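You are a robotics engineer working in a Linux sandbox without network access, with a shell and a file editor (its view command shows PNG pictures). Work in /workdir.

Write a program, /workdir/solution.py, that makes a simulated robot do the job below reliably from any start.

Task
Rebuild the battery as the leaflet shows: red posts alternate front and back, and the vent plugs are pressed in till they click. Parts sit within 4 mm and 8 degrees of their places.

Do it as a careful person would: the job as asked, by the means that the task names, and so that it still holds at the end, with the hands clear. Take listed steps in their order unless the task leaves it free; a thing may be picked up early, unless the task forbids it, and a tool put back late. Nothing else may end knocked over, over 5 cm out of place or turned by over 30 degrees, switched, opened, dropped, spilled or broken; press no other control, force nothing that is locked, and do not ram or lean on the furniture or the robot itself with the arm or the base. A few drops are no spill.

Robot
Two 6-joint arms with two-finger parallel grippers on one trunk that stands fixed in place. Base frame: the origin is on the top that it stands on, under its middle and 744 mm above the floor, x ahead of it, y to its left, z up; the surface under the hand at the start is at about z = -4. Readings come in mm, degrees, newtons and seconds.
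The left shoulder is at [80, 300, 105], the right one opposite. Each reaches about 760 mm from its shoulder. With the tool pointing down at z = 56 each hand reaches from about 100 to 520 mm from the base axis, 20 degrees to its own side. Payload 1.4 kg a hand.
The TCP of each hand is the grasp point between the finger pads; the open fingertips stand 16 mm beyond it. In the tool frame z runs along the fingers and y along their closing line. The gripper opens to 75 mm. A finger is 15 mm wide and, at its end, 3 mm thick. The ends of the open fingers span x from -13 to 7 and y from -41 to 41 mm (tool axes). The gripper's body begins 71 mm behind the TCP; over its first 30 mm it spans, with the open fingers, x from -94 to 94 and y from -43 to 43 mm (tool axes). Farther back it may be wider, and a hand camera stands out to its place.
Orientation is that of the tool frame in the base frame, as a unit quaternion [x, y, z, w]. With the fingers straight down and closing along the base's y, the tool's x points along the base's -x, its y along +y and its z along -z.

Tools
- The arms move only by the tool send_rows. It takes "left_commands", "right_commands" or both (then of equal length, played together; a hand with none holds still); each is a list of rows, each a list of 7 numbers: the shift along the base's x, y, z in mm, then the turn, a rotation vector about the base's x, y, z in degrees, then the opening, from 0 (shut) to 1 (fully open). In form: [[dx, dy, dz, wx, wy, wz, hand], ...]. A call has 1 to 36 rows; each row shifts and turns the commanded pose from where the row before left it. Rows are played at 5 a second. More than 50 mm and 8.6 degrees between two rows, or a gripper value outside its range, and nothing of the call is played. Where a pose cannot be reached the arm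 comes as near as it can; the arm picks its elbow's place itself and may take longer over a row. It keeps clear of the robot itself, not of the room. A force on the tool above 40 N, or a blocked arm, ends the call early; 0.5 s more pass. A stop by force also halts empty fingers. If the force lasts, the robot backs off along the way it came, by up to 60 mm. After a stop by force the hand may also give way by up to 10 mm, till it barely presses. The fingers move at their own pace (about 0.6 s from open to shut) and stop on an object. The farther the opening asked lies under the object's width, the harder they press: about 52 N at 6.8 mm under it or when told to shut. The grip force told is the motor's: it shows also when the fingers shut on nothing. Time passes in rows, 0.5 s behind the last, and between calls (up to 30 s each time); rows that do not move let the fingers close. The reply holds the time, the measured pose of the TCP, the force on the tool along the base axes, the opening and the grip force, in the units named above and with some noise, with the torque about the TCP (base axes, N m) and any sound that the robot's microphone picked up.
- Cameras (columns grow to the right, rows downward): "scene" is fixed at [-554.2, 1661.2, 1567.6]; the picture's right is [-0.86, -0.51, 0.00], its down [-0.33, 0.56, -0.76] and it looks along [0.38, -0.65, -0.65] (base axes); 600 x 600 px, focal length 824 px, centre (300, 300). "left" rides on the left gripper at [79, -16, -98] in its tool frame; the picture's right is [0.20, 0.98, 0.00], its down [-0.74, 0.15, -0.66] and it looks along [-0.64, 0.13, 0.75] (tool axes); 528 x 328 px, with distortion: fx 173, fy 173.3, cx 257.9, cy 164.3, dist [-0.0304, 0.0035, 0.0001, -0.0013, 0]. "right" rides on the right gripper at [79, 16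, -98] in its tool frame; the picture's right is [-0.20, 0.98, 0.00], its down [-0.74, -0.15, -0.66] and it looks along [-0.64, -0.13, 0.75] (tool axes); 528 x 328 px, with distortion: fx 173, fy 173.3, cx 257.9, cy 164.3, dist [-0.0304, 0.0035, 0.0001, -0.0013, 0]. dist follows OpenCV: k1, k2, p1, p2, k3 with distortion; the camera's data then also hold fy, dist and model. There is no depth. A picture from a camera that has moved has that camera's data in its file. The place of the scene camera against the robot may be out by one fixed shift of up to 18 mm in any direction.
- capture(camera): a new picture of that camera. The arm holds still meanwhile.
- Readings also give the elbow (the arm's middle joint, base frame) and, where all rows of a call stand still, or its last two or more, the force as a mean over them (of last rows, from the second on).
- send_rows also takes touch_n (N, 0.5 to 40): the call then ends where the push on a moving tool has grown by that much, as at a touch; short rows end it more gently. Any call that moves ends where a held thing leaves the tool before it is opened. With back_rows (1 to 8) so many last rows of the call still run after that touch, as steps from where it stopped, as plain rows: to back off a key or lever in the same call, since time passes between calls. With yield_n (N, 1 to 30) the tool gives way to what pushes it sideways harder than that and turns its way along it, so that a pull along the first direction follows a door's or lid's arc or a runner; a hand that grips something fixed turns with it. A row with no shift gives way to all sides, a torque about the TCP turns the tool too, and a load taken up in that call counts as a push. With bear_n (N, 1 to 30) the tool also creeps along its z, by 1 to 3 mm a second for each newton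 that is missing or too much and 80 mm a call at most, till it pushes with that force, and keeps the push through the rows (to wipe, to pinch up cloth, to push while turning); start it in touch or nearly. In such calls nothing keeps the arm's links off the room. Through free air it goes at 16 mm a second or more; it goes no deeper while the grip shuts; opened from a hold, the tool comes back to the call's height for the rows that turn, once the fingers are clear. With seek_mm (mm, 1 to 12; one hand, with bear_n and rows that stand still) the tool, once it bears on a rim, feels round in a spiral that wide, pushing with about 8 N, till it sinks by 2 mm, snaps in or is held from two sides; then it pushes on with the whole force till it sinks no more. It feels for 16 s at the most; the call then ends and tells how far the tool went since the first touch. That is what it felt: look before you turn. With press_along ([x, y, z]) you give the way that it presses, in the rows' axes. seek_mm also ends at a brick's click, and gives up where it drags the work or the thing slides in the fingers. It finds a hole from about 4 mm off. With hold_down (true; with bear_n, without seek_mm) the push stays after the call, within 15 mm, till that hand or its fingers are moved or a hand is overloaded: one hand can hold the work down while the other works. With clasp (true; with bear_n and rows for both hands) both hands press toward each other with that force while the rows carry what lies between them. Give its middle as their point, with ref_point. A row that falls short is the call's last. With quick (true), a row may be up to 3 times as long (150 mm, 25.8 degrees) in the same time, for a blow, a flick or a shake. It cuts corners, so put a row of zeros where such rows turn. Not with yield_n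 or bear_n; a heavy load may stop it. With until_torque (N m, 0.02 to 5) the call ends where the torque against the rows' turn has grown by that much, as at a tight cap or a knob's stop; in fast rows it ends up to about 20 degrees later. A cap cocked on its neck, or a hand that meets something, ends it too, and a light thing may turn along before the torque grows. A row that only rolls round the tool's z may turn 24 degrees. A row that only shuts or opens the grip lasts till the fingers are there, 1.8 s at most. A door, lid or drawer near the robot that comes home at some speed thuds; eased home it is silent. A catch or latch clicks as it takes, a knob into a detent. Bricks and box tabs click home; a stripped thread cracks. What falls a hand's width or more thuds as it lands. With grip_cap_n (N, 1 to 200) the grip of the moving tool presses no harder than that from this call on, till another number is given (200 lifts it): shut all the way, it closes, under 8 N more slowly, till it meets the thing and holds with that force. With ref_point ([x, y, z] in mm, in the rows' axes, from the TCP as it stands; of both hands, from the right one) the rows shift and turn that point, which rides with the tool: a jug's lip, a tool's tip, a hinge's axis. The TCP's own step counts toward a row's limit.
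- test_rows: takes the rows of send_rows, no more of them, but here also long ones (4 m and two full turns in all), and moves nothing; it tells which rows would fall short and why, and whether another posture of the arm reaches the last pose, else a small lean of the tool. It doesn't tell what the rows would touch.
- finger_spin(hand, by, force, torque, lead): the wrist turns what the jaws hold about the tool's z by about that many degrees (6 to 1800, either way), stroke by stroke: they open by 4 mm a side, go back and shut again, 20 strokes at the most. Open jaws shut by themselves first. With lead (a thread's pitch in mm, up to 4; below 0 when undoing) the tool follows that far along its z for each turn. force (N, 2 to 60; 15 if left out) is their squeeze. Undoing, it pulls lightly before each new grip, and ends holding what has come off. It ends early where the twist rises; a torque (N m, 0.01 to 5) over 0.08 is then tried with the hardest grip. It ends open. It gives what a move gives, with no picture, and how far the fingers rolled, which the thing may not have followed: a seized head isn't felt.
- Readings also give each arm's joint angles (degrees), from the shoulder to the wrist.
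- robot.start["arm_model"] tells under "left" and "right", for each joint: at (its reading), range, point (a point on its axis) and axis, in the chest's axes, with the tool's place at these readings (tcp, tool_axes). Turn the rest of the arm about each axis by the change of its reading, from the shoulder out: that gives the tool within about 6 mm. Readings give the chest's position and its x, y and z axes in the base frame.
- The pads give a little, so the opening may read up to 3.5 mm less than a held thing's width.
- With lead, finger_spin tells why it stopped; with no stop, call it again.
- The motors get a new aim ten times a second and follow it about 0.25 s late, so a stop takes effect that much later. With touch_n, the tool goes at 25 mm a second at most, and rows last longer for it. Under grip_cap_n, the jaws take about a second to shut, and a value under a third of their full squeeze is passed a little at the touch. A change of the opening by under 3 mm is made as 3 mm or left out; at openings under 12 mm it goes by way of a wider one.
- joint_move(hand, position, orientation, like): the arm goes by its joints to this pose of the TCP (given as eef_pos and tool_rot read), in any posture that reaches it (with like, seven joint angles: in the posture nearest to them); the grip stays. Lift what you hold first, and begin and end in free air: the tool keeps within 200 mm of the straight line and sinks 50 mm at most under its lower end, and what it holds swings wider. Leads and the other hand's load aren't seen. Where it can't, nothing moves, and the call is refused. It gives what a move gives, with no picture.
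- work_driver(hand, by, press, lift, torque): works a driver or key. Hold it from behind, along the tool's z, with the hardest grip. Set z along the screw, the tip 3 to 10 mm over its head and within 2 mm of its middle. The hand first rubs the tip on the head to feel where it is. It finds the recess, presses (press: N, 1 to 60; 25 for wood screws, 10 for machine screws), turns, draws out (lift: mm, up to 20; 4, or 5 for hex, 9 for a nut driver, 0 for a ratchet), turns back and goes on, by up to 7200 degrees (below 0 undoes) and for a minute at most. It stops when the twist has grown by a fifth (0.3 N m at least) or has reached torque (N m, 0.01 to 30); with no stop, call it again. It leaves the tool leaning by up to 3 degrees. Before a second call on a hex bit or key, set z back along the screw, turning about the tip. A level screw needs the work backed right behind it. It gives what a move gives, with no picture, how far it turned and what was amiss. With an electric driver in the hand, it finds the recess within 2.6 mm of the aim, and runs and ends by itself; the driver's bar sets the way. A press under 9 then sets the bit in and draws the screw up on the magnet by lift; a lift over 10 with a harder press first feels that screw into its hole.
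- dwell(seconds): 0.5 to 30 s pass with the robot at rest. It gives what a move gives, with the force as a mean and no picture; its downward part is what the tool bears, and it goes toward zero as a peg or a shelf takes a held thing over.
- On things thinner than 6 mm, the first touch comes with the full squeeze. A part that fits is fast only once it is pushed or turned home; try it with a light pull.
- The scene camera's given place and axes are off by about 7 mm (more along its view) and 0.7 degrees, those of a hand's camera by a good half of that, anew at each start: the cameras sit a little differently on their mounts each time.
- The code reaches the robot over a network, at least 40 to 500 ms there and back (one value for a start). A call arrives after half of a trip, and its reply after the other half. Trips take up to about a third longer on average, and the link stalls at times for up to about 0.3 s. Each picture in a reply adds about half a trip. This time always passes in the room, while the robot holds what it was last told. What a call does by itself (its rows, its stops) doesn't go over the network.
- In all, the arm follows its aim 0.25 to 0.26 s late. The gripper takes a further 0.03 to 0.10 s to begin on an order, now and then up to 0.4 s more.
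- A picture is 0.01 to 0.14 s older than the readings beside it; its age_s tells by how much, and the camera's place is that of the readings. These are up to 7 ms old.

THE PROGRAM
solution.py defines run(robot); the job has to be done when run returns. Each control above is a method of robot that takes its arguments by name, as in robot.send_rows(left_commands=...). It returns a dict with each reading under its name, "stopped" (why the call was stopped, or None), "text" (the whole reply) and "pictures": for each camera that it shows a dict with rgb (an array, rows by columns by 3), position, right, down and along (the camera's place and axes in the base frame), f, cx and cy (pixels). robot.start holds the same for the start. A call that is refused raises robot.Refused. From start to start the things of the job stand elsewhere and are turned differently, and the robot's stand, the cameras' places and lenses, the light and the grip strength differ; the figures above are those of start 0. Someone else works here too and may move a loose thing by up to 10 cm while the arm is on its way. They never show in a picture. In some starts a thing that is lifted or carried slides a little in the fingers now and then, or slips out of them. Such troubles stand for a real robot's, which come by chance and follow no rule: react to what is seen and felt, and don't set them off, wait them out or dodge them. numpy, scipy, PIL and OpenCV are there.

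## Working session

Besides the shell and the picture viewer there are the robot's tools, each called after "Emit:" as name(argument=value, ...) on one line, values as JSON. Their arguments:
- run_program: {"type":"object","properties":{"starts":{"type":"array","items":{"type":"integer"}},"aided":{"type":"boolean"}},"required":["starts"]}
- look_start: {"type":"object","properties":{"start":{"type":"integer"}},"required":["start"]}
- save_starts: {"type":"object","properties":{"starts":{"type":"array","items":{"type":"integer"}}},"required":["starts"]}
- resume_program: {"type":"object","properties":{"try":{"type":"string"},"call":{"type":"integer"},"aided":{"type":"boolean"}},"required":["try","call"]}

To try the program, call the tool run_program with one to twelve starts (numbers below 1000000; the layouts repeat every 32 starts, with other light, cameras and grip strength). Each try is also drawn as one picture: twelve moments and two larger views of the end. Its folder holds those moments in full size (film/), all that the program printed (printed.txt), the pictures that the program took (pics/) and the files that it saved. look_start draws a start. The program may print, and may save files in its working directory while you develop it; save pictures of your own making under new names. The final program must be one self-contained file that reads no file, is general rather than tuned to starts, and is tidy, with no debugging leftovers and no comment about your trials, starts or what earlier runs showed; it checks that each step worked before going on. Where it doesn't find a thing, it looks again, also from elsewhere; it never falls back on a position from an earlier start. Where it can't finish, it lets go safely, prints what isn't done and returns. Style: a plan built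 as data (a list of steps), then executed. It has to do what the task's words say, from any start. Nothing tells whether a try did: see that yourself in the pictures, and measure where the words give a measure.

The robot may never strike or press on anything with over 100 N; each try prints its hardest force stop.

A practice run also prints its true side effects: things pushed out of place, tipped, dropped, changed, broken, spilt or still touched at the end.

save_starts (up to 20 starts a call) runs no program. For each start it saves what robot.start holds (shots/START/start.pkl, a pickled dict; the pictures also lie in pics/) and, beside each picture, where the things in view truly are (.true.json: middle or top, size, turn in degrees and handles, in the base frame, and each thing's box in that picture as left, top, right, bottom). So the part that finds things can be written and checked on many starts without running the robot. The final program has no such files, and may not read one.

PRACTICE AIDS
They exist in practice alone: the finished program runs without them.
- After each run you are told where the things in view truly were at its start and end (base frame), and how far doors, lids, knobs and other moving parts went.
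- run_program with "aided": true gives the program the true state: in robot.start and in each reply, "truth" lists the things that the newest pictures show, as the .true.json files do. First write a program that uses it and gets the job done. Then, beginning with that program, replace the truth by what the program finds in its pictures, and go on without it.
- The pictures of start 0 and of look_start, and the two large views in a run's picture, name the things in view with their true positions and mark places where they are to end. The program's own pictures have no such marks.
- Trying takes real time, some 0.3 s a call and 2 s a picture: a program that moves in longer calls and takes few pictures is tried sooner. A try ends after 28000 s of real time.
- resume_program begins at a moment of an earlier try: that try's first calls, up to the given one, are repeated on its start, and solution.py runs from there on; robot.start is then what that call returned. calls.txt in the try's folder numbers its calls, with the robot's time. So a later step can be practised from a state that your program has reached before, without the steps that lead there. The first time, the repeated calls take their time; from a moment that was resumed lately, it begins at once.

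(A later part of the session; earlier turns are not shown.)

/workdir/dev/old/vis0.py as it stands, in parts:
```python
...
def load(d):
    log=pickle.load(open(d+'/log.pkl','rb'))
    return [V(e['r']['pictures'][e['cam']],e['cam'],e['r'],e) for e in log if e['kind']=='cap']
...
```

```bash
cd /workdir/dev; grep -n "found case\|SURVEY" ../runs/029_start29/trace.txt | head -3; awk '/==/{c++} c>=1' ../runs/029_start29/trace.txt | head -60 | cut -c1-170
```

```text
1:97/64 t77   found case [279.5 329.1  90.0] 0.00 0.33 
21:97/64 t77 SURVEY 20 matched 16 rms [0.5 0.7 0.6] cpu 85 low [('case', np.float64(0.33))]
97/64 t77 == plate pack of cell 1 left [386.4 488.6  58.7] w23 tilt 16>9 4.38 SEAT part 7>0
101/65 t122  look 0.68 [-0.5  0.8 -0.7  0.9  0.5 -0.5] T[ 0.7 -0.4  0.5] t8/8
102/65 t124    settle [-0.3 -0.0  0.8  0.3 -0.0  0.2] [-0.1 -0.2  0.1  0.0  0.3  0.2]
103/65 t127  at grasp [ 0.9 -0.1  0.4  0.0 -0.1  0.2]
104/65 t128  width 23.90 [ 0.9  0.0  0.4  0.0 -0.1  0.2] 51.10
106/66 t130  held 0.54 [ 0.5  0.7 -0.6 -0.5  0.3 -0.2] T[ 2.2  0.9 -0.6] t8/8 23.90
108/66 t136    settle [-2.4  0.9 -0.3  0.4  0.3 -0.2] [-0.1 -0.3  0.3  0.3  0.3 -0.2]
109/66 t138    settle [ 0.8  0.5  0.9  0.0 -0.3  0.1] [ 0.1 -0.1 -0.1 -0.1  0.1 -0.0]
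110/67 t138  held 0.57 [-0.1  0.5 -0.2  0.3 -0.3 -2.6] T[ 1.2 -1.5 -0.2] t1/0 23.90
110/67 t138  base 0.54 [-3.5  1.0 -0.0 -0.1 -0.0 -0.1]
111/67 t141    settle [ 0.0  0.1  0.5 -0.1 -0.0  0.0] [ 0.1 -0.0 -0.1  0.1 -0.1 -0.1]
112/67 t144  lowered 75.00 [-0.0 -0.0  9.5 -0.2 -1.4 -0.2]
112/67 t144  caught [0.0 0.0] [-0.0 -0.0 84.5] [0.0 0.0]
113/67 t146    settle [-0.4 -0.1  0.2 -0.0  0.1  0.2] [-0.0 -0.0 -0.0  0.1  0.0  0.2]
114/68 t146  held 0.57 [-0.2 -0.4  0.4 -0.4  0.2  2.6] T[ 1.2 -0.9  0.8] t0/0 23.90
114/68 t146  base 0.51 [-1.8  0.7  0.1 -0.1 -0.0 -0.2]
115/68 t149    settle [0.5 0.0 0.5 0.1 0.1 0.3] [-0.0  0.2 -0.3  0.2  0.1  0.3]
116/68 t152  lowered 75.00 [-1.2 -0.1  9.1 -0.3 -1.3 -0.2]
116/68 t152  caught [3.5 1.4] [ 2.3  1.3 84.1] [0.0 0.0]
117/68 t154    settle [ 0.5  0.7  1.2 -0.0 -0.2  0.2] [ 0.2 -0.1 -0.2  0.1 -0.0 -0.0]
118/69 t154  held 0.57 [-0.0  0.1 -0.0 -0.1 -0.0  0.0] T[ 0.8 -1.8  0.5] t1/0 23.90
118/69 t154  base 0.53 [-2.3  0.6  0.1 -0.1  0.0 -0.2]
119/69 t157    settle [ 0.2  0.5  0.9 -0.1 -0.1  0.1] [ 0.2 -0.1 -0.1  0.1 -0.1 -0.1]
120/69 t159  lowered 75.00 [ 0.0 -0.3  9.1 -0.3 -1.5 -0.3]
120/69 t159  caught [-3.5 -1.4] [-3.5 -1.7 84.1] [0.0 0.0]
121/69 t162    settle [ 0.6  0.0  2.5  0.1 -0.3  0.1] [-0.1 -0.0 -0.6  0.3  0.2  0.1]
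122/70 t162  held 0.56 [-0.1  0.2  0.2 -0.3 -0.0  0.2] T[ 1.5 -1.9  0.4] t1/0 23.90
122/70 t162  base 0.52 [-2.0  0.8  0.1 -0.1  0.0 -0.2]
123/70 t164    settle [ 0.3  0.1  1.7  0.1 -0.0  0.2] [-0.0  0.1 -0.5  0.4  0.1  0.2]
124/70 t167    settle [ 0.2 -0.1  0.8 -0.1 -0.1  0.1] [ 0.1 -0.1 -0.1  0.0 -0.1  0.0]
125/70 t170  lowered 75.00 [-0.7 -0.1  9.8 -0.3 -1.2 -0.1]
125/70 t170  caught [ 1.4 -4.2] [ 0.7 -4.3 84.8] [0.0 0.0]
126/70 t172    settle [-0.2  0.7  0.3 -0.1  0.0  0.1] [ 0.2 -0.0 -0.0  0.1 -0.1 -0.2]
127/71 t172  held 0.56 [ 0.1 -0.2 -0.2  0.4  0.0 -0.2] T[ 1.4 -1.5  0.4] t1/0 23.90
127/71 t172  base 0.53 [-2.8  0.6  0.1 -0.1  0.0 -0.3]
128/71 t174    settle [ 0.2 -0.3 -0.1  0.0  0.0 -0.0] [-0.1  0.1 -0.0 -0.0  0.0  0.0]
129/71 t177  lowered 75.00 [-0.8  0.3  8.9 -0.1 -1.4 -0.2]
129/71 t177  caught [-2.1  3.5] [-2.9  3.8 83.9] [0.0 0.0]
129/71 t177 MISHAP it doesn't go in
132/71 t186    settle [ 0.1 -0.3  0.5 -0.2 -0.1 -0.1] [ 0.1  0.1 -0.2  0.2 -0.2 -0.2]
133/72 t186  held 0.59 [-1.3 -0.2  1.0  0.5 -0.7  0.2] T[ 0.9 -0.6  2.0] t0/0 23.90
136/72 t191  put down [-0.3  0.8 -0.4  0.1  0.2  0.1] T[ 0.5 -0.6 -0.2] t1/0
166/86 t230   recheck pack [ -3.8 548.1  54.2] 0.72
166/86 t230   recheck pack [130.0 480.0  54.8] 0.72
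166/86 t230   found pack [130.6 479.1  53.6] 0.58 0.72 T[-0.1  0.3  1.0] t0/0
166/86 t230 == plate pack of cell 1 left [ -3.2 547.8  53.6] w23 tilt 9>9 4.09 SEAT part 0>0
170/87 t244  look 0.79 [-2.2  0.9 -0.8 -0.0  0.6  0.2] T[ 1.0 -0.1  1.7] t0/0
171/87 t246    settle [-0.6  1.0  1.8  0.1  0.3 -0.1] [-0.1 -0.0 -0.4  0.2  0.2 -0.0]
172/87 t248    settle [ 0.6  0.5  1.3  0.2 -0.1 -0.3] [-0.0 -0.1 -0.1  0.1 -0.2 -0.3]
173/87 t251  at grasp [-0.0 -0.1  0.0 -0.0  0.1  0.0]
174/87 t252  width 23.90 [-0.0  0.1  0.1 -0.0  0.1  0.0] 51.30
176/88 t254  held 0.53 [ 0.1  1.3 -0.5  0.1 -0.8  0.2] T[0.6 1.7 2.3] t0/0 23.90
178/88 t264    settle [-1.6  0.6 -0.8  0.1  0.5 -0.1] [ 0.0  0.1  0.1  0.3  0.0 -0.2]
179/89 t264  held 0.55 [ 0.1  0.1 -0.1 -0.0  0.0 -0.0] T[-0.4 -1.1  1.2] t0/0 23.90
179/89 t264  base 0.47 [ 1.5  1.1  0.1 -0.0 -0.0 -0.1]
180/89 t267    settle [-1.6  1.6 -0.2  0.1  0.3 -0.1] [ 0.3 -0.1  0.1  0.3 -0.0 -0.4]
181/89 t270    settle [-0.2  0.5  0.1  0.2  0.0  0.0] [-0.1 -0.0 -0.0  0.1  0.3  0.1]
182/89 t272  lowered 75.00 [ 0.1 -0.9  9.0 -0.4 -1.2 -0.2]
182/89 t272  caught [0.0 0.0] [ 0.1 -0.9 84.0] [0.0 0.0]
183/89 t275    settle [ 0.2  0.4  0.3  0.0 -0.0  0.1] [ 0.1  0.0 -0.1  0.1  0.0  0.0]
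```

```bash
cd /workdir/dev && cat src/b_camera.py
```

```text
# --------------------------------------------------------------------------------------------------
# Pictures and the calibration of the arms
# --------------------------------------------------------------------------------------------------


class View:
    """A picture of a hand camera, with the joint readings it was taken at and its true pose."""

    def __init__(self, hand, picture, calibration, load):
        self.hand, self.rgb, self.load = hand, calibration.sharpened(np.asarray(picture["rgb"], np.float32)), load
        self.focal = np.array([picture["f"], picture.get("fy", picture["f"])])
        self.centre = np.array([picture["cx"], picture["cy"]])
        self.distortion = np.array(picture.get("dist", np.zeros(5)), float)
        self.joints = inverse(hand, told_camera_pose(picture) @ inv(calibration.told_mount))
        self.pose = calibration.true_tool(self.joints, load) @ calibration.mount
        self.clear = np.ones(self.rgb.shape[:2], np.uint8)
        self.light = bench_light(self.rgb)

    def project(self, points):
        """Pixel coordinates of points in the base frame."""
        local = (points - self.pose[:3, 3]) @ self.pose[:3, :3]
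        depth = np.maximum(local[..., 2], 1e-3)
        x, y = local[..., 0] / depth, local[..., 1] / depth
        k1, k2, p1, p2, _ = self.distortion
        r2 = np.minimum(x * x + y * y, 6.0)
        gain = 1.0 + r2 * (k1 + k2 * r2) + 2 * (p1 * np.clip(y, -3, 3) + p2 * np.clip(x, -3, 3))
        return np.stack([x * gain + p2 * r2, y * gain + p1 * r2], -1) * self.focal + self.centre

    def rays(self, pixels):
        """Unit directions, in the base frame, of the rays through pixels (n x 2)."""
        matrix = np.array([[self.focal[0], 0, self.centre[0]], [0, self.focal[1], self.centre[1]], [0, 0, 1]])
        flat = cv2.undistortPoints(np.asarray(pixels, float).reshape(-1, 1, 2), matrix, self.distortion)[:, 0]
        return unit(np.column_stack([flat, np.ones(len(flat))]) @ self.pose[:3, :3].T)


def told_camera_pose(picture):
    axes = np.column_stack([picture["right"], picture["down"], picture["along"]])
    return pose(Rotation.from_matrix(axes).as_matrix(), picture["position"])


def sample(image, pixels, how=cv2.INTER_LINEAR):
    """The image's values at pixel coordinates (... x 2); zero outside it."""
    flat = np.clip(pixels, -9, 9999).astype(np.float32).reshape(-1, 2)
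    count = len(flat)
    padded = np.zeros(((count // 256 + 1) * 256, 2), np.float32)
    padded[:count] = flat
    values = cv2.remap(image, padded.reshape(-1, 256, 2), None, how)
    return values.reshape((-1,) + image.shape[2:])[:count].reshape(pixels.shape[:-1] + image.shape[2:])


class Calibration:
    """How one arm's true joint angles and its camera's mount differ from what the robot tells."""

    SAG = np.array([0.0, 0.045, 0.08, 0.4, 0.9, 0.8])
    SPREAD = np.ravel([[3.0, 3.0, 3.0, 0.3, 0.3, 0.3],          # the camera's mount
                       [1.5, 1.5, 1.5, 3.0, 3.0, 3.0],          # the joints' zeros
                       [0.01, 0.05, 0.05, 0.4, 0.4, 0.4],       # their sag, in degrees for each N m
                       [15.0, 6.0, 6.0, 1.2, 1.2, 0.01]])       # the arm's foot

    def __init__(self, hand, start):
        model = start["arm_model"][hand]
        tool = pose(Rotation.from_matrix(np.transpose(model["tool_axes"])).as_matrix(), start[hand + "_eef_pos"])
        self.hand = hand
        self.told_mount = inv(tool) @ told_camera_pose(start["pictures"][hand])
        self.errors, self.sharpness = np.zeros(len(self.SPREAD)), []

    def sharpened(self, rgb):
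        """The picture with the blur taken out that the camera's first pictures show."""
        if len(self.sharpness) < 32:
            fine, coarse = (ndimage.gaussian_gradient_magnitude(rgb.mean(2), scale) for scale in (0.7, 2.0))
            edges = (fine >= np.percentile(fine, 98)) & (fine == ndimage.maximum_filter(fine, 3))
            self.sharpness.append(np.median(fine[edges] / (coarse[edges] + 1e-3)))
        amount = 2.0 * ramp(-np.median(self.sharpness), -2.95, -2.0)
        return np.clip(rgb + amount * (rgb - cv2.GaussianBlur(rgb, (0, 0), 1.0)) + 0.5, 0, 255).astype(np.uint8)

    @property
    def mount(self):
        return nudged(self.told_mount, self.errors[:6])

    @property
    def foot(self):
        base = pose(place=arm_base(self.hand))
        return nudged(base, self.errors[18:]) @ inv(base)

    def joint_errors(self, joints, load):
        torques = gravity_torques(*arm_chain(self.hand, joints), load)
        return self.errors[6:12] + (self.SAG + self.errors[12:18]) * torques

    def true_tool(self, joints, load=0.0):
        return self.foot @ forward(self.hand, joints + self.joint_errors(joints, load))

    def links(self, joints):
        return apply(self.foot, link_balls(self.hand, joints + self.errors[6:12]))

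    def reading_for(self, tool, load=0.0):
        """The joint readings at which the tool truly has this pose (or these)."""
        joints = inverse(self.hand, inv(self.foot) @ tool)
        return joints - self.joint_errors(joints - self.errors[6:12], load)

    def camera_and_slopes(self, view, slack):
        """The camera's pose, and how it moves with the errors and with the joints' slack in this view."""
        points, axes, tool = arm_chain(self.hand, view.joints + self.joint_errors(view.joints, view.load) + slack)
        torques = gravity_torques(points, axes, tool, view.load)
        points, axes, tool = apply(self.foot, points), axes @ self.foot[:3, :3].T, self.foot @ tool
        camera = tool @ self.mount
        by_foot = np.eye(6)
        by_foot[:3, 3:] = np.radians(cross_matrices(points[0] - camera[:3, 3]))
        by_joint = np.vstack([np.radians(np.cross(axes, camera[:3, 3] - points)).T, axes.T])
        by_mount = np.kron(np.eye(2), tool[:3, :3])
        return camera, np.hstack([by_mount, by_joint, by_joint * torques, by_foot]), by_joint


def laid_flat(view, corner, size, cell, colours):
    """The picture's brightness on a grid on the bench (rows along y), and where it has these colours."""
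    x, y = np.meshgrid(*(corner[k] + np.arange(size[k], dtype=np.float32) * cell for k in (0, 1)))
    pixels = view.project(np.stack([x, y, 0 * x], -1)).astype(np.float32)
    flat = cv2.remap(cv2.cvtColor(view.rgb, cv2.COLOR_RGB2GRAY), pixels, None, cv2.INTER_CUBIC,
                     borderMode=cv2.BORDER_REPLICATE)
    plain = colour_classes(cv2.blur(view.rgb, (3, 3)), view.light)[..., colours].sum(2) > 0.4
    plain = cv2.morphologyEx(view.clear * plain, cv2.MORPH_CLOSE, np.ones((4, 4)))
    return flat, cv2.remap(plain, pixels, None, cv2.INTER_NEAREST)


def bench_features(view, cell=1.8, half=210):
    """SIFT features of the bench and its boards: their places and descriptors."""
    corner = view.pose[:2, 3] - half * cell
    flat, usable = laid_flat(view, corner, (2 * half, 2 * half), cell, [GREEN, WOOD])
    sift = cv2.SIFT_create(0, contrastThreshold=0.004, enable_precise_upscale=True)
    keys = {key.pt: key for key in sift.detect(flat, cv2.erode(usable, np.ones((3, 3)))) if key.size < 14}
    keys = sorted(keys.values(), key=lambda key: -key.response)[:1000]
    if len(keys) < 10:
        return np.zeros((0, 3)), np.zeros((0, 128), np.float32)
    for key in keys:
        key.angle = 0.0
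    keys, descriptors = sift.compute(flat, keys)
    places = np.array([key.pt for key in keys]) * cell + corner
    return np.column_stack([places, np.zeros(len(places))]), np.sqrt(descriptors / descriptors.sum(1, keepdims=True))


def match_features(a, b, rays_a, rays_b, reach):
    """Index pairs of features that look alike and agree with one relative pose of the two cameras."""
    none = np.zeros((0, 2), int)
    if min(len(rays_a), len(rays_b)) < 10:
        return none
    likeness = a[1] @ b[1].T
    first, second = np.arange(len(likeness)), likeness.argmax(1)
    best = likeness[first, second]
    mutual = likeness.max(0)[second] <= best
    likeness[first, second] = 0.0
    good = mutual & (best > 0.88) & (1 - best < 0.6 * (1 - likeness.max(1))) & (norm(a[0] - b[0][second]) < reach)
    first, second = first[good], second[good]
    if len(first) < 12:
        return none
    _, agree = cv2.findEssentialMat(rays_a[first, :2] / rays_a[first, 2:], rays_b[second, :2] / rays_b[second, 2:],
                                    np.eye(3), cv2.USAC_FAST, 0.99, 0.006, 300)
    return none if agree is None or agree.sum() < 12 else np.column_stack([first, second])[agree.ravel() > 0]


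def feature_tracks(views):
    """Sightings of points seen in several views: the view, the point and the ray in camera axes."""
    features = [bench_features(view) for view in views]
    rays = [unit(apply(inv(view.pose), found[0])) for view, found in zip(views, features)]
    starts = np.cumsum([0] + [len(r) for r in rays])
    pairs = []
    for a in range(len(views)):
        for b in range(a):
            apart = norm(views[a].pose[:3, 3] - views[b].pose[:3, 3])
            if apart < 450.0:
                matches = match_features(features[a], features[b], rays[a], rays[b], 80.0 + 0.6 * apart)
                pairs.append(matches + [starts[a], starts[b]])
    pairs = np.vstack(pairs)
    graph = sparse.coo_matrix((np.ones(len(pairs)), pairs.T), (starts[-1], starts[-1]))
    track = connected_components(graph, directed=False)[1]
    view = np.repeat(np.arange(len(views)), np.diff(starts))
    sightings = np.bincount(track)
    distinct = np.bincount(np.unique(track * len(views) + view) // len(views))
    keep = ((sightings >= 3) & (sightings == distinct))[track]
    return view[keep], np.unique(track[keep], return_inverse=True)[1], np.vstack(rays)[keep]


def patch_tracks(views, cell=1.5, window=25):
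    """Sightings of patches of the bare bench, found by matching each view with the mean of all."""
    size, reach = np.ceil((AREA[1] - AREA[0]) / cell).astype(int), 380.0
    total, weights, pieces = np.zeros(size[::-1], np.float32), np.zeros(size[::-1], np.float32), []
    for view in views:
        low, high = (np.clip((view.pose[:2, 3] + way - AREA[0]) // cell, 0, size).astype(int) for way in (-reach, reach))
        flat, bare = laid_flat(view, AREA[0] + low * cell, high - low, cell, [GREEN])
        bare = cv2.erode(bare, np.ones((5, 5))).astype(np.float32)
        logs = np.log(flat.astype(np.float32) + 6.0)
        smooth = cv2.GaussianBlur(logs * bare, (0, 0), 4.0) / (cv2.GaussianBlur(bare, (0, 0), 4.0) + 1e-6)
        grain = cv2.GaussianBlur(np.clip(1500.0 * (logs - smooth), -120, 120) * bare, (0, 0), 0.8)
        region = np.s_[low[1]:high[1], low[0]:high[0]]
        total[region] += grain
        weights[region] += bare
        pieces.append((low, region, (grain + 128.5).astype(np.uint8), cv2.blur(bare, (window, window)) > 0.9))
    mean = (total / np.maximum(weights, 1.0) + 128.5).astype(np.uint8)
    patches = cv2.goodFeaturesToTrack(mean, 1200, 1e-4, 14, mask=(weights > 3.5).astype(np.uint8), blockSize=15)[:, 0]
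    sightings = []
    for k, (view, (low, region, grain, bare)) in enumerate(zip(views, pieces)):
        which = np.flatnonzero(sample(bare.astype(np.uint8), patches - low, cv2.INTER_NEAREST))
        if len(which):
            before = (patches[which] - low).astype(np.float32)
            after = cv2.calcOpticalFlowPyrLK(mean[region].copy(), grain, before, None, winSize=(window, window),
                                             maxLevel=1)[0]
            around = np.mgrid[-10:11:2, -10:11:2].reshape(2, -1).T
            a, b = (sample(image, at[:, None] + around) - 128.0 for image, at in ((mean[region], before), (grain, after)))
            good = (np.sum(unit(a) * unit(b), 1) > 0.55) & (norm(after - before) < 5.0)
            places = np.column_stack([(after[good] + low) * cell + AREA[0], np.zeros(good.sum())])
            sightings.append((np.full(good.sum(), k), which[good], unit(apply(inv(view.pose), places))))
    view, patch, ray = map(np.concatenate, zip(*sightings))
    return view, np.unique(patch, return_inverse=True)[1], ray


def adjust(views, calibrations, tracks, scales, flatness, slack_spread=0.12):
    """Bundle adjustment of the arms' errors on points within flatness of the bench, which becomes z = 0."""
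    view, point, ray = tracks
    count, size = point.max() + 1, len(Calibration.SPREAD)
    block = {hand: slice(k * size, (k + 1) * size) for k, hand in enumerate(SIDE)}
    stiffness = np.concatenate([Calibration.SPREAD, Calibration.SPREAD, np.full(6 * len(views), slack_spread)]) ** -2.0
    state = np.concatenate([*(calibrations[hand].errors for hand in SIDE), np.zeros(6 * len(views))])
    rows = np.arange(len(view) + 1)
    places = None
    for scale in scales:
        slopes = np.zeros((len(views), 6, len(state)))
        for k, each in enumerate(views):
            own = slice(2 * size + 6 * k, 2 * size + 6 * k + 6)
            calibrations[each.hand].errors = state[block[each.hand]].copy()
            each.pose, slopes[k, :, block[each.hand]], slopes[k, :, own] = \
                calibrations[each.hand].camera_and_slopes(each, state[own])
        slopes = slopes.reshape(-1, len(state))
        cameras = np.array([each.pose for each in views])[view]
        seen = np.einsum("nij,nj->ni", cameras[:, :3, :3], ray)
        if scale > 4.0 or places is None:
            across = np.eye(3) - seen[:, :, None] * seen[:, None, :]
            left, right = np.tile(np.diag([1e-6, 1e-6, flatness ** -2]), (count, 1, 1)), np.zeros((count, 3, 1))
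            np.add.at(left, point, across)
            np.add.at(right, point, across @ cameras[:, :3, 3:])
            places = np.linalg.solve(left, right)[..., 0]
        offset = places[point] - cameras[:, :3, 3]
        toward = unit(offset)
        miss = 200.0 * norm(toward - seen)
        weight = (500.0 / np.sqrt(1.0 + (miss / scale) ** 2) / max(1.0, scale))[:, None, None]
        by_place = weight * (np.eye(3) - toward[:, :, None] * toward[:, None, :]) / norm(offset)[:, None, None]
        by_camera = np.concatenate([-by_place, weight * np.radians(cross_matrices(seen))], 2)
        residual = ((toward - seen) * weight[:, 0]).ravel()
        curvature = np.tile(np.diag([1e-3, 1e-3, flatness ** -2]), (count, 1, 1))
        np.add.at(curvature, point, by_place.transpose(0, 2, 1) @ by_place)
        softness = sparse.bsr_matrix((np.linalg.inv(curvature), np.arange(count), np.arange(count + 1))).tocsr()
        by_place = sparse.bsr_matrix((by_place, point, rows), (3 * len(view), 3 * count)).tocsr()
        by_camera = sparse.bsr_matrix((by_camera, view, rows), (3 * len(view), 6 * len(views))).tocsr()
        coupling, pull = by_camera.T @ by_place, by_place.T @ residual + (places * UP).ravel() / flatness ** 2
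        normal = slopes.T @ (by_camera.T @ by_camera - coupling @ softness @ coupling.T).toarray() @ slopes
        gradient = slopes.T @ (by_camera.T @ residual - coupling @ (softness @ pull))
        step = -np.linalg.solve(normal + np.diag(stiffness), gradient + stiffness * state)
        state += step
        places -= (softness @ (pull + coupling.T @ (slopes @ step))).reshape(-1, 3)
    adjust.debug = (state, miss, view, normal + np.diag(stiffness), places)  #DEV


def calibrate(views, calibrations):
    """Finds the arms' errors from views of the bench, and sets the views' poses."""
    adjust(views, calibrations, feature_tracks(views), (20.0, 10.0, 5.0, 3.0, 2.0, 1.0, 1.0, 0.6, 0.6, 0.6), 8.0)
    for _ in range(2):
        adjust(views, calibrations, patch_tracks(views), (2.0, 1.0, 0.5, 0.4, 0.4), 0.5)
```

```bash
cd /workdir/dev && python3 - <<'EOF'
import json,pickle,numpy as np
np.set_printoptions(precision=1,suppress=True)
for x in json.load(open('/workdir/shots/29/pics/000_scene.true.json'))['things']:
    if 'case' in x['name'] or 'batter' in x['name']: print(x)
Ps,err,G=pickle.load(open('/workdir/runs/029_start29/cal.pkl','rb'))
th=pickle.load(open('/workdir/runs/029_start29/things.pkl','rb'))
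P=G@th[0][1]; print(P[:3,3],np.degrees(np.arctan2(P[1,0],P[0,0])))
EOF
grep -h "found case" ../runs/02[5-9]*/trace.txt | awk '{print $NF}' | tr '\n' ' '; cat q54.py; python3 q54.py 029_start29 0 64 279.5,329.1,70,150
```

```text
{'name': 'battery lid', 'centre': [404.0, 65.0, 17.0], 'size': [186.0, 93.0, 24.0], 'yaw': -84.0, 'tilt': 0, 'foot_top_z': [5.0, 29.0], 'box': [347, 330, 440, 412]}
[274.2 332.   81.4] 96.04491487759267
0.58 0.61 0.62 0.61 0.62 0.51 0.62 0.56 0.62 0.58 0.65 0.64 0.62 0.64 0.64 0.66 0.52 0.53 0.64 0.52 0.66 0.51 0.59 0.62 0.58 0.62 0.33 0.63 0.59 0.63 from dl import *
# crops of a place from pictures lo..hi of a run: RUN lo hi x y z [r]
d='/workdir/runs/'+sys.argv[1]; lo,hi=map(int,sys.argv[2:4]); vs,cal=loadrun(d,hi); Ps,err,G=pickle.load(open(d+'/cal.pkl','rb'))
for h in SIDE: cal[h].errors=err[h]
vs=vs[lo-1:]
for v in vs: v.pose=cal[v.hand].true_tool(v.joints)@cal[v.hand].mount
masks(vs,cal); ims=[];lab=[]
for a in sys.argv[4:]:
  p=np.array(a.split(','),float); r=int(p[3]) if len(p)>3 else 50; p=p[:3]
  for v in nearest_views(vs,p,6):
    c=v.project(p).astype(int); x0,y0=np.clip(c-r,0,[528-2*r,328-2*r]); ims.append(crop(v.rgb,x0,y0,x0+2*r,y0+2*r,130/r,.7,0,[v.project(p)])); lab.append('%d'%(vs.index(v)+lo))
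mont(ims,'/workdir/view/a.png',6,1,lab)
```

```bash
cd /workdir/dev && cat src/e_fit.py; sed -n 1,120p src/c_shapes.py; cat dl.py
```

```text
# --------------------------------------------------------------------------------------------------
# Fitting shapes to pictures
# --------------------------------------------------------------------------------------------------


@dataclass(eq=False)
class Thing:
    shape: Shape
    pose: np.ndarray
    score: float = 0.0
    failures: list = field(default_factory=list)

    @property
    def place(self):
        return self.pose[:3, 3]


def in_sight(view, points, things):
    """Which points (base frame) show in the view, given the things that may stand in the way."""
    eye = view.pose[:3, 3]
    shown = sample(view.clear, view.project(points), cv2.INTER_NEAREST) > 0
    sight, depth = unit(points - eye), norm(points - eye)
    for thing in things:
        centre = thing.place - eye
        along = np.clip(sight @ centre, 0.0, depth)
        near = np.flatnonzero(shown & (norm(sight * along[:, None] - centre) < thing.shape.radius + 1.0))
        if len(near):
            local = apply(inv(thing.pose), np.vstack([eye, points[near]]))
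            shown[near] = ~thing.shape.hides(local[0], local[1:])
    return shown


def silhouette(view, things):
    """The pixels that the things cover."""
    covered = np.zeros_like(view.clear)
    for thing in things:
        for corners in thing.shape.hulls:
            corners = apply(thing.pose, corners)
            if ((corners - view.pose[:3, 3]) @ view.pose[:3, 2]).min() > 5.0:
                cv2.fillConvexPoly(covered, cv2.convexHull(np.round(view.project(corners)).astype(np.int32)), 1)
    return cv2.dilate(covered, np.ones((3, 3)))


def edge_clues(view, thing, others, spread, limit):
    """For the thing's visible edge points: how they move across the edge (px) with its pose, and the
    offsets and strengths of the likeliest edges that the picture shows near each."""
    points, tangents, outward, colours, darker = thing.shape.outline(apply(inv(thing.pose), [view.pose[:3, 3]])[0])
    rot = thing.pose[:3, :3]
    points = apply(thing.pose, points)
    pick = np.flatnonzero(in_sight(view, points, [thing, *others]))
    pick = pick[np.unique(np.linspace(0, len(pick) - 1, min(limit, len(pick))).astype(int))]
    if len(pick) < 4:
        return None
    points, colours, darker = points[pick], colours[pick], darker[pick]
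    steps = np.stack([0 * points, tangents[pick] @ rot.T, unit(outward[pick]) @ rot.T, *(0 * points + a for a in np.eye(3))])
    moved = view.project(points + 0.1 * steps)
    pixels, moved = moved[0], 10.0 * (moved[1:] - moved[0])
    along = unit(moved[0])
    across = along[:, ::-1] * [1, -1]
    across *= np.where(np.sum(across * moved[1], 1) < 0, -1, 1)[:, None]
    by_shift = np.sum(moved[2:] * across, 2).T
    slopes = np.hstack([by_shift, np.radians(np.cross(points - thing.place, by_shift))])

    reaches = np.clip(2.5 * norm(slopes @ spread), 2.0, 24.0) + 2.0
    reach = np.percentile(reaches, 95)
    pitch = 0.5 if reach < 9.0 else 1.0
    offsets = np.arange(-round(reach / pitch), round(reach / pitch) + 1) * pitch
    lines = pixels[:, None] + offsets[:, None] * across[:, None]
    profile = np.mean([sample(view.rgb, lines + side * along[:, None]) for side in (-0.8, 0.0, 0.8)], 0, np.float32)
    change = ndimage.gaussian_filter1d(profile, 0.55 / pitch, axis=1, order=1, mode="nearest") / pitch
    lighter = change.mean(2)
    steepness = np.sqrt(lighter ** 2 + 1.5 * np.sum((change - lighter[..., None]) ** 2, 2))
    before, here, after = steepness[:, :-2], steepness[:, 1:-1], steepness[:, 2:]
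    peak = (here > before) & (here >= after) & (sample(view.clear, lines[:, 1:-1], cv2.INTER_NEAREST) > 0)
    row, column = np.nonzero(peak)
    inside = profile[row, np.maximum(column + 1 - round(1.5 / pitch), 0)]
    match = colour_classes(inside, view.light)[np.arange(len(row)), colours[row]]
    contrast = (here[peak] / (1.5 + 0.03 * profile[row, column + 1].mean(1))) ** 2
    strength = np.zeros_like(here)
    strength[peak] = (contrast / (1.0 + contrast) * (0.25 + 0.75 * match)
                      * np.where(darker[row] * lighter[row, column + 1] > 0, 0.3, 1.0))
    places = offsets[1:-1] + pitch * np.clip(0.5 * (before - after) / np.minimum(before + after - 2 * here, -1e-6), -1, 1)
    best = np.argsort(-strength / (1.0 + 0.6 * (places / reaches[:, None]) ** 2), axis=1)[:, :5]
    weight = np.minimum(norm(moved[0]) / norm(by_shift), 1.0)
    return slopes, np.take_along_axis(places, best, 1), np.take_along_axis(strength, best, 1), weight


def fit(thing, views, spread, others=(), limit=450):
    """The thing moved to where its edges best meet those in the views, with the share that does as score.

    spread holds the standard deviations of its pose: six in base axes, or the columns of a matrix."""
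    spread = np.diag(spread) if np.ndim(spread) == 1 else spread
    found, state = Thing(thing.shape, thing.pose), np.zeros(spread.shape[1])
    chance = np.random.default_rng(0)
    for share, draws in ((1.0, 500), (0.3, 100), (0.0, 1)):
        clues = [edge_clues(view, found, others, share * spread, max(60, limit // len(views))) for view in views]
        if not any(clues):
            return Thing(thing.shape, thing.pose)
        slopes, places, strengths, weights = (np.concatenate(c).astype(np.float32) for c in zip(*filter(None, clues)))
        slopes = slopes @ spread.astype(np.float32)
        places, strengths = (places + (slopes @ state)[:, None]).T[:, None].astype(np.float32), strengths.T[:, None]
        weights *= min(1.0, 60.0 / weights.sum())

        def agreement(states, blur):
            misses = places - (states @ slopes.T).astype(np.float32)
            return strengths * np.exp(np.maximum(-0.5 * (misses / np.float32(blur)) ** 2, -30.0))

        def merit(states, blur):
            return agreement(states, blur).max(0) @ weights - 0.3 * np.sum(states ** 2, 1)

        blur = float(np.clip(0.45 * share * np.median(norm(slopes)), 0.8, 3.0))
        states = state + share * chance.normal(size=(draws, len(state))) * np.linspace(0, 1.7, draws)[:, None] ** 0.5
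        states = states[np.argsort(-merit(states, blur))[:10]]
        for blur in np.geomspace(blur, 0.6, 9):
            votes = agreement(states, blur)
            aims = np.sum(votes ** 2 * places, 0) / (np.sum(votes ** 2, 0) + 1e-12)
            pulls = (votes.max(0) * weights / blur ** 2)[:, None, :] * slopes.T
            states = np.linalg.solve(pulls @ slopes + 0.6 * np.eye(len(state)), pulls @ aims[..., None])[..., 0]
        state = states[np.argmax(merit(states, 0.8))]
        found = Thing(thing.shape, nudged(thing.pose, spread @ state),
                      float(agreement(state[None], 0.9).max(0)[0] @ weights / weights.sum()))
    return found


def search(thing, views, spread, others=(), good=0.62, starts=8):
    """Like fit, but tried again from poses round about until the score is good, and polished."""
    spread = np.diag(spread) if np.ndim(spread) == 1 else spread
    best, chance = fit(thing, views, spread, others), np.random.default_rng(1)
    for k in range(starts):
        if best.score < good:
            start = nudged(thing.pose, spread @ chance.normal(size=spread.shape[1]) * (0.6 + 0.15 * k))
            best = max(best, fit(Thing(thing.shape, start), views, spread, others), key=lambda each: each.score)
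    return max(best, fit(best, views, 0.5 * spread, others), key=lambda each: each.score - 0.03 * (each is best))


def colour_match(thing, views, others=()):
    """The share of the thing's visible skin that has the right colour, each colour weighing alike."""
    skin = thing.shape.skin
    points, normals = apply(thing.pose, skin[:, :3]), skin[:, 3:6] @ thing.pose[:3, :3].T
    colours, right, seen = skin[:, 6].astype(int), np.zeros(8), np.zeros(8)
    for view in views:
        facing = np.sum(unit(view.pose[:3, 3] - points) * normals, 1)
        pick = np.flatnonzero(facing > 0.15)
        pick = pick[in_sight(view, points[pick], [thing, *others])]
        classes = colour_classes(sample(view.rgb, view.project(points[pick])), view.light)
        right += np.bincount(colours[pick], facing[pick] * classes[np.arange(len(pick)), colours[pick]], 8)
        seen += np.bincount(colours[pick], facing[pick], 8)
    return float(np.sum(right / np.sqrt(seen + 1e-6)) / max(np.sqrt(seen).sum(), 1.0))


# --------------------------------------------------------------------------------------------------
# Colours and the shapes of the parts
# --------------------------------------------------------------------------------------------------

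GREEN, WOOD, YELLOW, RED, GREY, BLACK, WHITE, ANY = range(8)
BENCH_TINT = np.array([-0.23, 0.0, -0.17])


def ramp(value, low, high):
    return np.clip((value - low) / (high - low), 0.0, 1.0)


def bench_light(rgb):
    """Log colour that a grey as bright as the bench has in this picture; None if little bench shows."""
    logs = np.log(cv2.blur(rgb, (3, 3))[::3, ::3].astype(np.float32) + 6.0).reshape(-1, 3)
    red, blue = logs[:, 0] - logs[:, 1], logs[:, 2] - logs[:, 1]
    green = (red < -0.1) & (blue < -0.05) & (red + blue < -0.27) & (red + blue > -0.6) & (logs[:, 1] > 3.9)
    return np.median(logs[green], axis=0) - BENCH_TINT if green.sum() > 400 else None


def colour_classes(rgb, light):
    """How well colours (... x 3) fit each of the classes, from 0 to 1."""
    logs = np.log(rgb.astype(np.float32) + 6.0) - light.astype(np.float32)
    level = logs[..., 1]
    red, blue = logs[..., 0] - level, logs[..., 2] - level
    lit = ramp(level, -1.9, -1.4)
    green = ramp(-red - 0.7 * blue, 0.13, 0.25) * ramp(-red, 0.06, 0.14) * ramp(blue, -0.5, -0.35) * lit
    yellow = ramp(-blue - 1.3 * np.maximum(red, 0.05), 0.2, 0.4) * lit
    reddish = ramp(red + 0.55 * np.minimum(blue, 0.0), 0.18, 0.42) * ramp(level + red, -1.5, -1.0)
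    wood = ramp(red - blue, 0.28, 0.45) * ramp(red, 0.06, 0.16) * (1 - yellow) * (1 - reddish) * lit
    dull = (1 - green) * (1 - wood) * (1 - yellow) * (1 - reddish) * ramp(red - blue, -0.4, -0.22)
    grey = dull * ramp(blue, -0.2, -0.1)
    black, white = ramp(-level, 0.75, 1.15), ramp(level, 0.25, 0.45)
    return np.stack([green, wood, yellow, reddish, grey * ramp(level, -1.5, -1.0), dull * black,
                     dull * white * ramp(red - blue, 0.0, 0.05), dull * lit], -1)


class Shape:
    """A rigid thing made of boxes and round pieces, with the edges and colours that show in pictures."""

    def __init__(self, spacing):
        self.spacing = spacing
        self.solids = np.zeros((0, 12, 4))
        self.edges = np.zeros((0, 14))
        self.rounds = np.zeros((0, 5))
        self.skin = np.zeros((0, 7))
        self.hulls, self.radius = [], 0.0

    def _steps(self, low, high, spacing=None):
        count = max(1, round(abs(high - low) / (spacing or self.spacing)))
        return low + (np.arange(count) + 0.5) * (high - low) / count

    def _add(self, table, *columns):
        count = max(len(np.atleast_2d(column)) for column in columns)
        rows = np.hstack([np.broadcast_to(c, (count, np.atleast_2d(c).shape[1])) for c in columns])
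        setattr(self, table, np.vstack([getattr(self, table), rows]))

    def _spokes(self, radius):
        angles = self._steps(0.0, 2 * np.pi, min(self.spacing / radius, 0.6))
        return np.column_stack([np.cos(angles), np.sin(angles), 0 * angles])

    def line(self, start, end, face, beyond, colour, darker=0):
        """An edge of a face; darker is 1 where it is darker beyond the edge, -1 where it is lighter."""
        start, along = np.array(start, float), np.subtract(end, start)
        self._add("edges", start + self._steps(0.0, norm(along))[:, None] * unit(along), unit(along), face, beyond,
                  colour, darker)

    def circle(self, centre, radius, colour, face=UP, hole=False):
        spokes = self._spokes(radius)
        self._add("edges", centre + radius * spokes, np.cross(UP, spokes), face, -spokes if hole else spokes,
                  colour, int(hole))
        if hole:
            self.skin = self.skin[norm(self.skin[:, :3] - centre) > radius + 0.5]

    def box(self, low, high, colours, edges=True):
        """A box; colours is one colour, or those of the faces across x, y and z."""
        ends, colours, axes = np.array([low, high], float), np.broadcast_to(colours, 3), np.eye(3)
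        planes = np.column_stack([np.vstack([-axes, axes]), np.concatenate([-ends[0], ends[1]])])
        self.solids = np.vstack([self.solids, [np.tile(planes, (2, 1))]])
        self.hulls.append(np.stack(np.meshgrid(*ends.T), -1).reshape(-1, 3))
        for a, b, c in ((0, 1, 2), (1, 2, 0), (2, 0, 1)):
            for i in (0, 1):
                face = (2 * i - 1) * axes[a]
                u, v = np.meshgrid(*(self._steps(*ends[:, k], 1.5 * self.spacing) for k in (b, c)))
                self._add("skin", ends[i, a] * axes[a] + u.reshape(-1, 1) * axes[b] + v.reshape(-1, 1) * axes[c],
                          face, colours[a])
                for j in (0, 1) if edges else ():
                    corner = ends[i, a] * axes[a] + ends[j, b] * axes[b]
                    self.line(corner + ends[0, c] * axes[c], corner + ends[1, c] * axes[c], face,
                              (2 * j - 1) * axes[b], max(colours[a], colours[b]))

    def round(self, x, y, low, high, radius, colour, top_radius=None, rims=(True, True)):
        """An upright cylinder or cone; rims tells whether its lower and upper rim show as edges."""
        top_radius = radius if top_radius is None else top_radius
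        slope = (radius - top_radius) / (high - low)
        sides = unit(turn(2, np.arange(10) * 36.0)[..., 0] + slope * UP)
        planes = np.column_stack([sides, sides @ [x, y, low] + 0.97 * radius * norm(sides[:, :2])])
        self.solids = np.vstack([self.solids, [np.vstack([planes, [0, 0, -1, -low], [0, 0, 1, high]])]])
        spokes = self._spokes(radius)
        self.hulls.append(np.vstack([[x, y, low] + radius * spokes, [x, y, high] + top_radius * spokes]))
        for z in self._steps(low, high, 0.7 * self.spacing):
            self._add("rounds", [x, y, z], radius - slope * (z - low), colour)
        for z in self._steps(low, high):
            self._add("skin", [x, y, z] + (radius - slope * (z - low)) * spokes[::2], spokes[::2], colour)
        for z, size, face, shows in ((low, radius, -UP, rims[0]), (high, top_radius, UP, rims[1])):
            self._add("skin", [x, y, z] + 0.8 * size * spokes[::2], face, colour)
            if shows:
                self.circle(np.array([x, y, z]), size, colour, face)

    def wedge(self, corners):
        """A solid with eight corners that only hides what is behind it."""
        self.solids = np.vstack([self.solids, [np.resize(ConvexHull(corners).equations * [1, 1, 1, -1], (12, 4))]])
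        self.hulls.append(corners)
        self.radius = max(self.radius, norm(corners).max())

    def finish(self):
        """Drops the skin that lies inside the thing and notes its extent."""
        lifted = self.skin[:, :3] + 0.5 * self.skin[:, 3:6]
        self.skin = self.skin[self.distance(lifted) > 0.0]
import os; os.environ['OPENBLAS_NUM_THREADS']='1'
import glob,pickle,json,re,time,sys,os
for _f in sorted(glob.glob('/workdir/dev/src/*.py')): exec(compile(open(_f).read(),_f,'exec'))
from mont import mont
np.set_printoptions(precision=2,suppress=True,linewidth=220)
def startof(d):
    s=int(re.search(r'start(\d+)',d).group(1)); return pickle.load(open(f'/workdir/shots/{s}/start.pkl','rb'))
def loadp(d):
    st=startof(d); cal={h:Calibration(h,st) for h in SIDE}; out=[]
    for f in sorted(glob.glob(d+'/pics/*.png'),key=lambda f:int(f.split('/')[-1].split('_')[0])):
        h=f[:-4].split('_')[-1]
        if h=='scene': continue
        p=json.load(open(f[:-3]+'json')); p['rgb']=cv2.imread(f)[...,::-1].copy()
        v=View(h,p,cal[h],0.); v.file=f; out.append(v)
    return out,cal
def truth(d):
    s=int(re.search(r'start(\d+)',d).group(1))%32; return json.load(open(f'/workdir/shots/{s}/pics/000_scene.true.json'))['things']
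def loadc(d):
    vs,cal=loadp(d); Ps,err,P=pickle.load(open(d+'/cal.pkl','rb'))
    for h in SIDE: cal[h].errors=err[h]
    for v in vs: v.pose=cal[v.hand].true_tool(v.joints)@cal[v.hand].mount
    for v,p in zip(vs,Ps): v.pose=p
    return vs,cal
def crop(rgb,x0,y0,x1,y1,s,gamma=1.0,grid=10,pts=None):
    im=cv2.resize((255*(rgb[y0:y1,x0:x1,::-1]/255.)**gamma).astype(np.uint8),None,fx=s,fy=s,interpolation=cv2.INTER_CUBIC)
    if grid:
        for x in range(-(-x0//grid)*grid,x1,grid):
            X=int((x-x0+.5)*s); cv2.putText(im,str(x),(X-10,10),0,.35,(0,255,255))
            for y in range(-(-y0//grid)*grid,y1,grid):
                Y=int((y-y0+.5)*s); cv2.circle(im,(X,Y),1,(0,255,255),-1)
                if x-x0<grid: cv2.putText(im,str(y),(0,Y+4),0,.35,(0,255,255))
    if pts is not None:
        for p in pts: cv2.circle(im,(int((p[0]-x0+.5)*s*4-2),int((p[1]-y0+.5)*s*4-2)),4,(255,0,255),-1,cv2.LINE_AA,2)
    return im
def tri(obs):
    A=np.zeros((3,3));b=np.zeros(3)
    for o,r in obs: P=np.eye(3)-np.outer(r,r);A+=P;b+=P@o
    X=np.linalg.solve(A,b); return X,np.array([norm(np.cross(X-o,r)) for o,r in obs])
def overlay(v,things,size=330,focus=None,pad=12,g=.7):
    pts=[]
    for t in things:
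        P=apply(t.pose,t.shape.outline(apply(inv(t.pose),[v.pose[:3,3]])[0])[0]); pts.append(v.project(P[in_sight(v,P,things)]))
    if focus is False: return crop(v.rgb,0,0,528,328,size/528,g,0,np.vstack(pts+[np.zeros((0,2))]))
    f=v.project(apply(things[0].pose,things[0].shape.skin[:,:3])); c=(f.min(0)+f.max(0))/2; r=min(160,int((f.max(0)-f.min(0)).max()/2+pad))
    x0=int(np.clip(c[0]-r,0,528-2*r));y0=int(np.clip(c[1]-r,0,328-2*r))
    return crop(v.rgb,x0,y0,x0+2*r,y0+2*r,size/(2*r),g,0,np.vstack(pts))
def readlog(d):
    f=open(d+'/log.pkl','rb'); out=[]
    while True:
        try: out.append(pickle.load(f))
        except Exception: return out
def told(h,r): return pose(Rotation.from_quat(r[h+'_tool_rot']).as_matrix(),r[h+'_eef_pos'])
def jr(h,r):
    j,s=r[h+'_joint angles'],SIDE[h]; return np.array([-s*j[0],j[1],j[3],j[4],s*(j[5]-90),s*j[6]])
def loadrun(d,most=9999):
    L=readlog(d); st=L[0][2]; cal={h:Calibration(h,st) for h in SIDE}; out=[]; last=dict(st)
    fs=sorted(glob.glob(d+'/pics/*.png'),key=lambda f:int(f.split('/')[-1].split('_')[0])); fs=[f for f in fs if '/000_' not in f]
    for n,kw,r in L[1:]:
        if n!='capture': last.update(r); continue
        if len(out)>=most: break
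        h=kw['camera']; f=fs.pop(0); assert h in f
        p=dict(r['pictures'][h]); p['rgb']=cv2.imread(f)[...,::-1].copy()
        v=View(h,p,cal[h],0.); v.opening=last[h+'_grip_width']; v.file=f; v.all={k:inverse(k,told(k,last)) for k in SIDE}
        if v.light is None: v.light=[o for o in out if o.hand==h][-1].light
        out.append(v)
    return out,cal
def masks(vs,cal):
    for v in vs: mask_robot(v,v.pose@inv(cal[v.hand].mount),v.opening,np.vstack([cal[h].links(v.all[h]) for h in SIDE]))
SHAPES={'lead plate pack':PACK,'battery lid':LID,'lead link':LINK,'vent plug':PLUG,'plus terminal cover':COVER}
NAME={PACK:'pack',LID:'lid',LINK:'link',PLUG:'plug',COVER:'cover',CASE:'case'}
def alltruth(d):
    out={}
    for t in truth(d)+[t for n,kw,r in readlog(d)[:98] for t in r.get('truth',[])]:
        if t['name'] in SHAPES: out[tuple(np.round(np.array(t['centre'])/1))]=t
    res=[]
    for t in out.values():
        if not any(norm(np.subtract(t['centre'],o['centre']))<3 for o in res): res.append(t)
    return res
def ds(d):
    """calibrated survey of a run"""
    if isinstance(d,int): d=DS[d]
    vs,cal=loadrun(d,64)
    if not os.path.exists(d+'/cal.pkl'):
        masks(vs,cal); t0=time.time(); calibrate(vs,cal); masks(vs,cal); dt=time.time()-t0; A=[];B=[]
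        tr=alltruth(d); z0=min(t['foot_top_z'][0] for t in tr if t['tilt']==0)
        for t in tr:
            if t['tilt']>0: continue
            T=pose(turn(2,t['yaw']+180),np.add(t['centre'],[0,0,-z0])); w=near(vs,T[:3,3],12)
            f=fit(Thing(SHAPES[t['name']],T),w,[14,8,2,1,1,3]); f=fit(f,w,[3,3,3,1,1,3])
            if f.score>.6: A.append(f.place);B.append(T[:3,3])
        A=np.array(A);B=np.array(B); a,b=(A-A.mean(0))*[1,1,0],(B-B.mean(0))*[1,1,0]; R=turn(2,np.degrees(np.arctan2(np.cross(a,b)[:,2].sum(),(a*b).sum()))); G=pose(R,(B.mean(0)-R@A.mean(0))*[1,1,0])
        print(d,'%.0fs'%dt,len(adjust.debug[1]),len(tr),len(A),'rms',np.sqrt(((apply(G,A)-B)**2).mean(0)),'G',difference(G,np.eye(4))[[0,1,5]],'zero',cal['left'].errors[9:12].round(1),cal['right'].errors[9:12].round(1),flush=True)
        pickle.dump(([v.pose for v in vs],{h:cal[h].errors for h in SIDE},shift(z=z0)@G),open(d+'/cal.pkl','wb'))
    Ps,err,G=pickle.load(open(d+'/cal.pkl','rb'))
    for h in SIDE: cal[h].errors=err[h]
    for v,p in zip(vs,Ps): v.pose=p
    masks(vs,cal)
    return vs,cal,G
def near(vs,p,n):
    ok=[v for v in vs if in_sight(v,np.array([p]),[])[0]]
    return sorted(ok,key=lambda v:norm(v.pose[:3,3]-p))[:n]
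DS={int(re.search(r'start(\d+)',f).group(1)):os.path.dirname(f) for f in sorted(glob.glob('/workdir/runs/*/things.pkl'))}
BYNAME={v:k for k,v in NAME.items()}
def things_of(s): return [Thing(BYNAME[n],p,sc) for n,p,sc in pickle.load(open(DS[s]+'/things.pkl','rb'))]
def ortho(vs,z=6,area=((-60,-700),(720,800)),cell=1.6,things=()):
    area=np.array(area,float); x,y=np.meshgrid(np.arange(area[1,0],area[0,0],-cell),np.arange(area[1,1],area[0,1],-cell),indexing='ij'); P=np.stack([x,y,0*x+z],-1).astype(np.float32)
    acc=np.zeros(P.shape,np.float32); W=np.zeros(x.shape,np.float32)
    for v in vs:
        px=v.project(P).astype(np.float32); w=cv2.remap(v.clear,px,None,0)*(250/norm(P-v.pose[:3,3]))**14
        acc+=cv2.remap(v.rgb,px,None,1)*w[...,None]; W+=w
    im=np.ascontiguousarray((255*(acc/(W[...,None]+1e-30)/255)**.8).astype(np.uint8)[...,::-1])
    for t in things:
        p=((area[1]-t.place[:2])/cell)[::-1].astype(int); cv2.circle(im,tuple(p.tolist()),int(min(t.shape.radius,40)/cell)+3,(255,0,255),1)
    return im
def snaps(d):
    f=open(d+'/snaps.pkl','rb'); out=[]
    while True:
        try: tag,n,P,fo,c,di,cl,th=pickle.load(f)
        except EOFError: return out
        out.append((tag,n,P,[Thing(BYNAME[a],b,s) for a,b,s in th]))
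def trace(*a): pass
def snap(*a): pass
def miss(t): return ''
```

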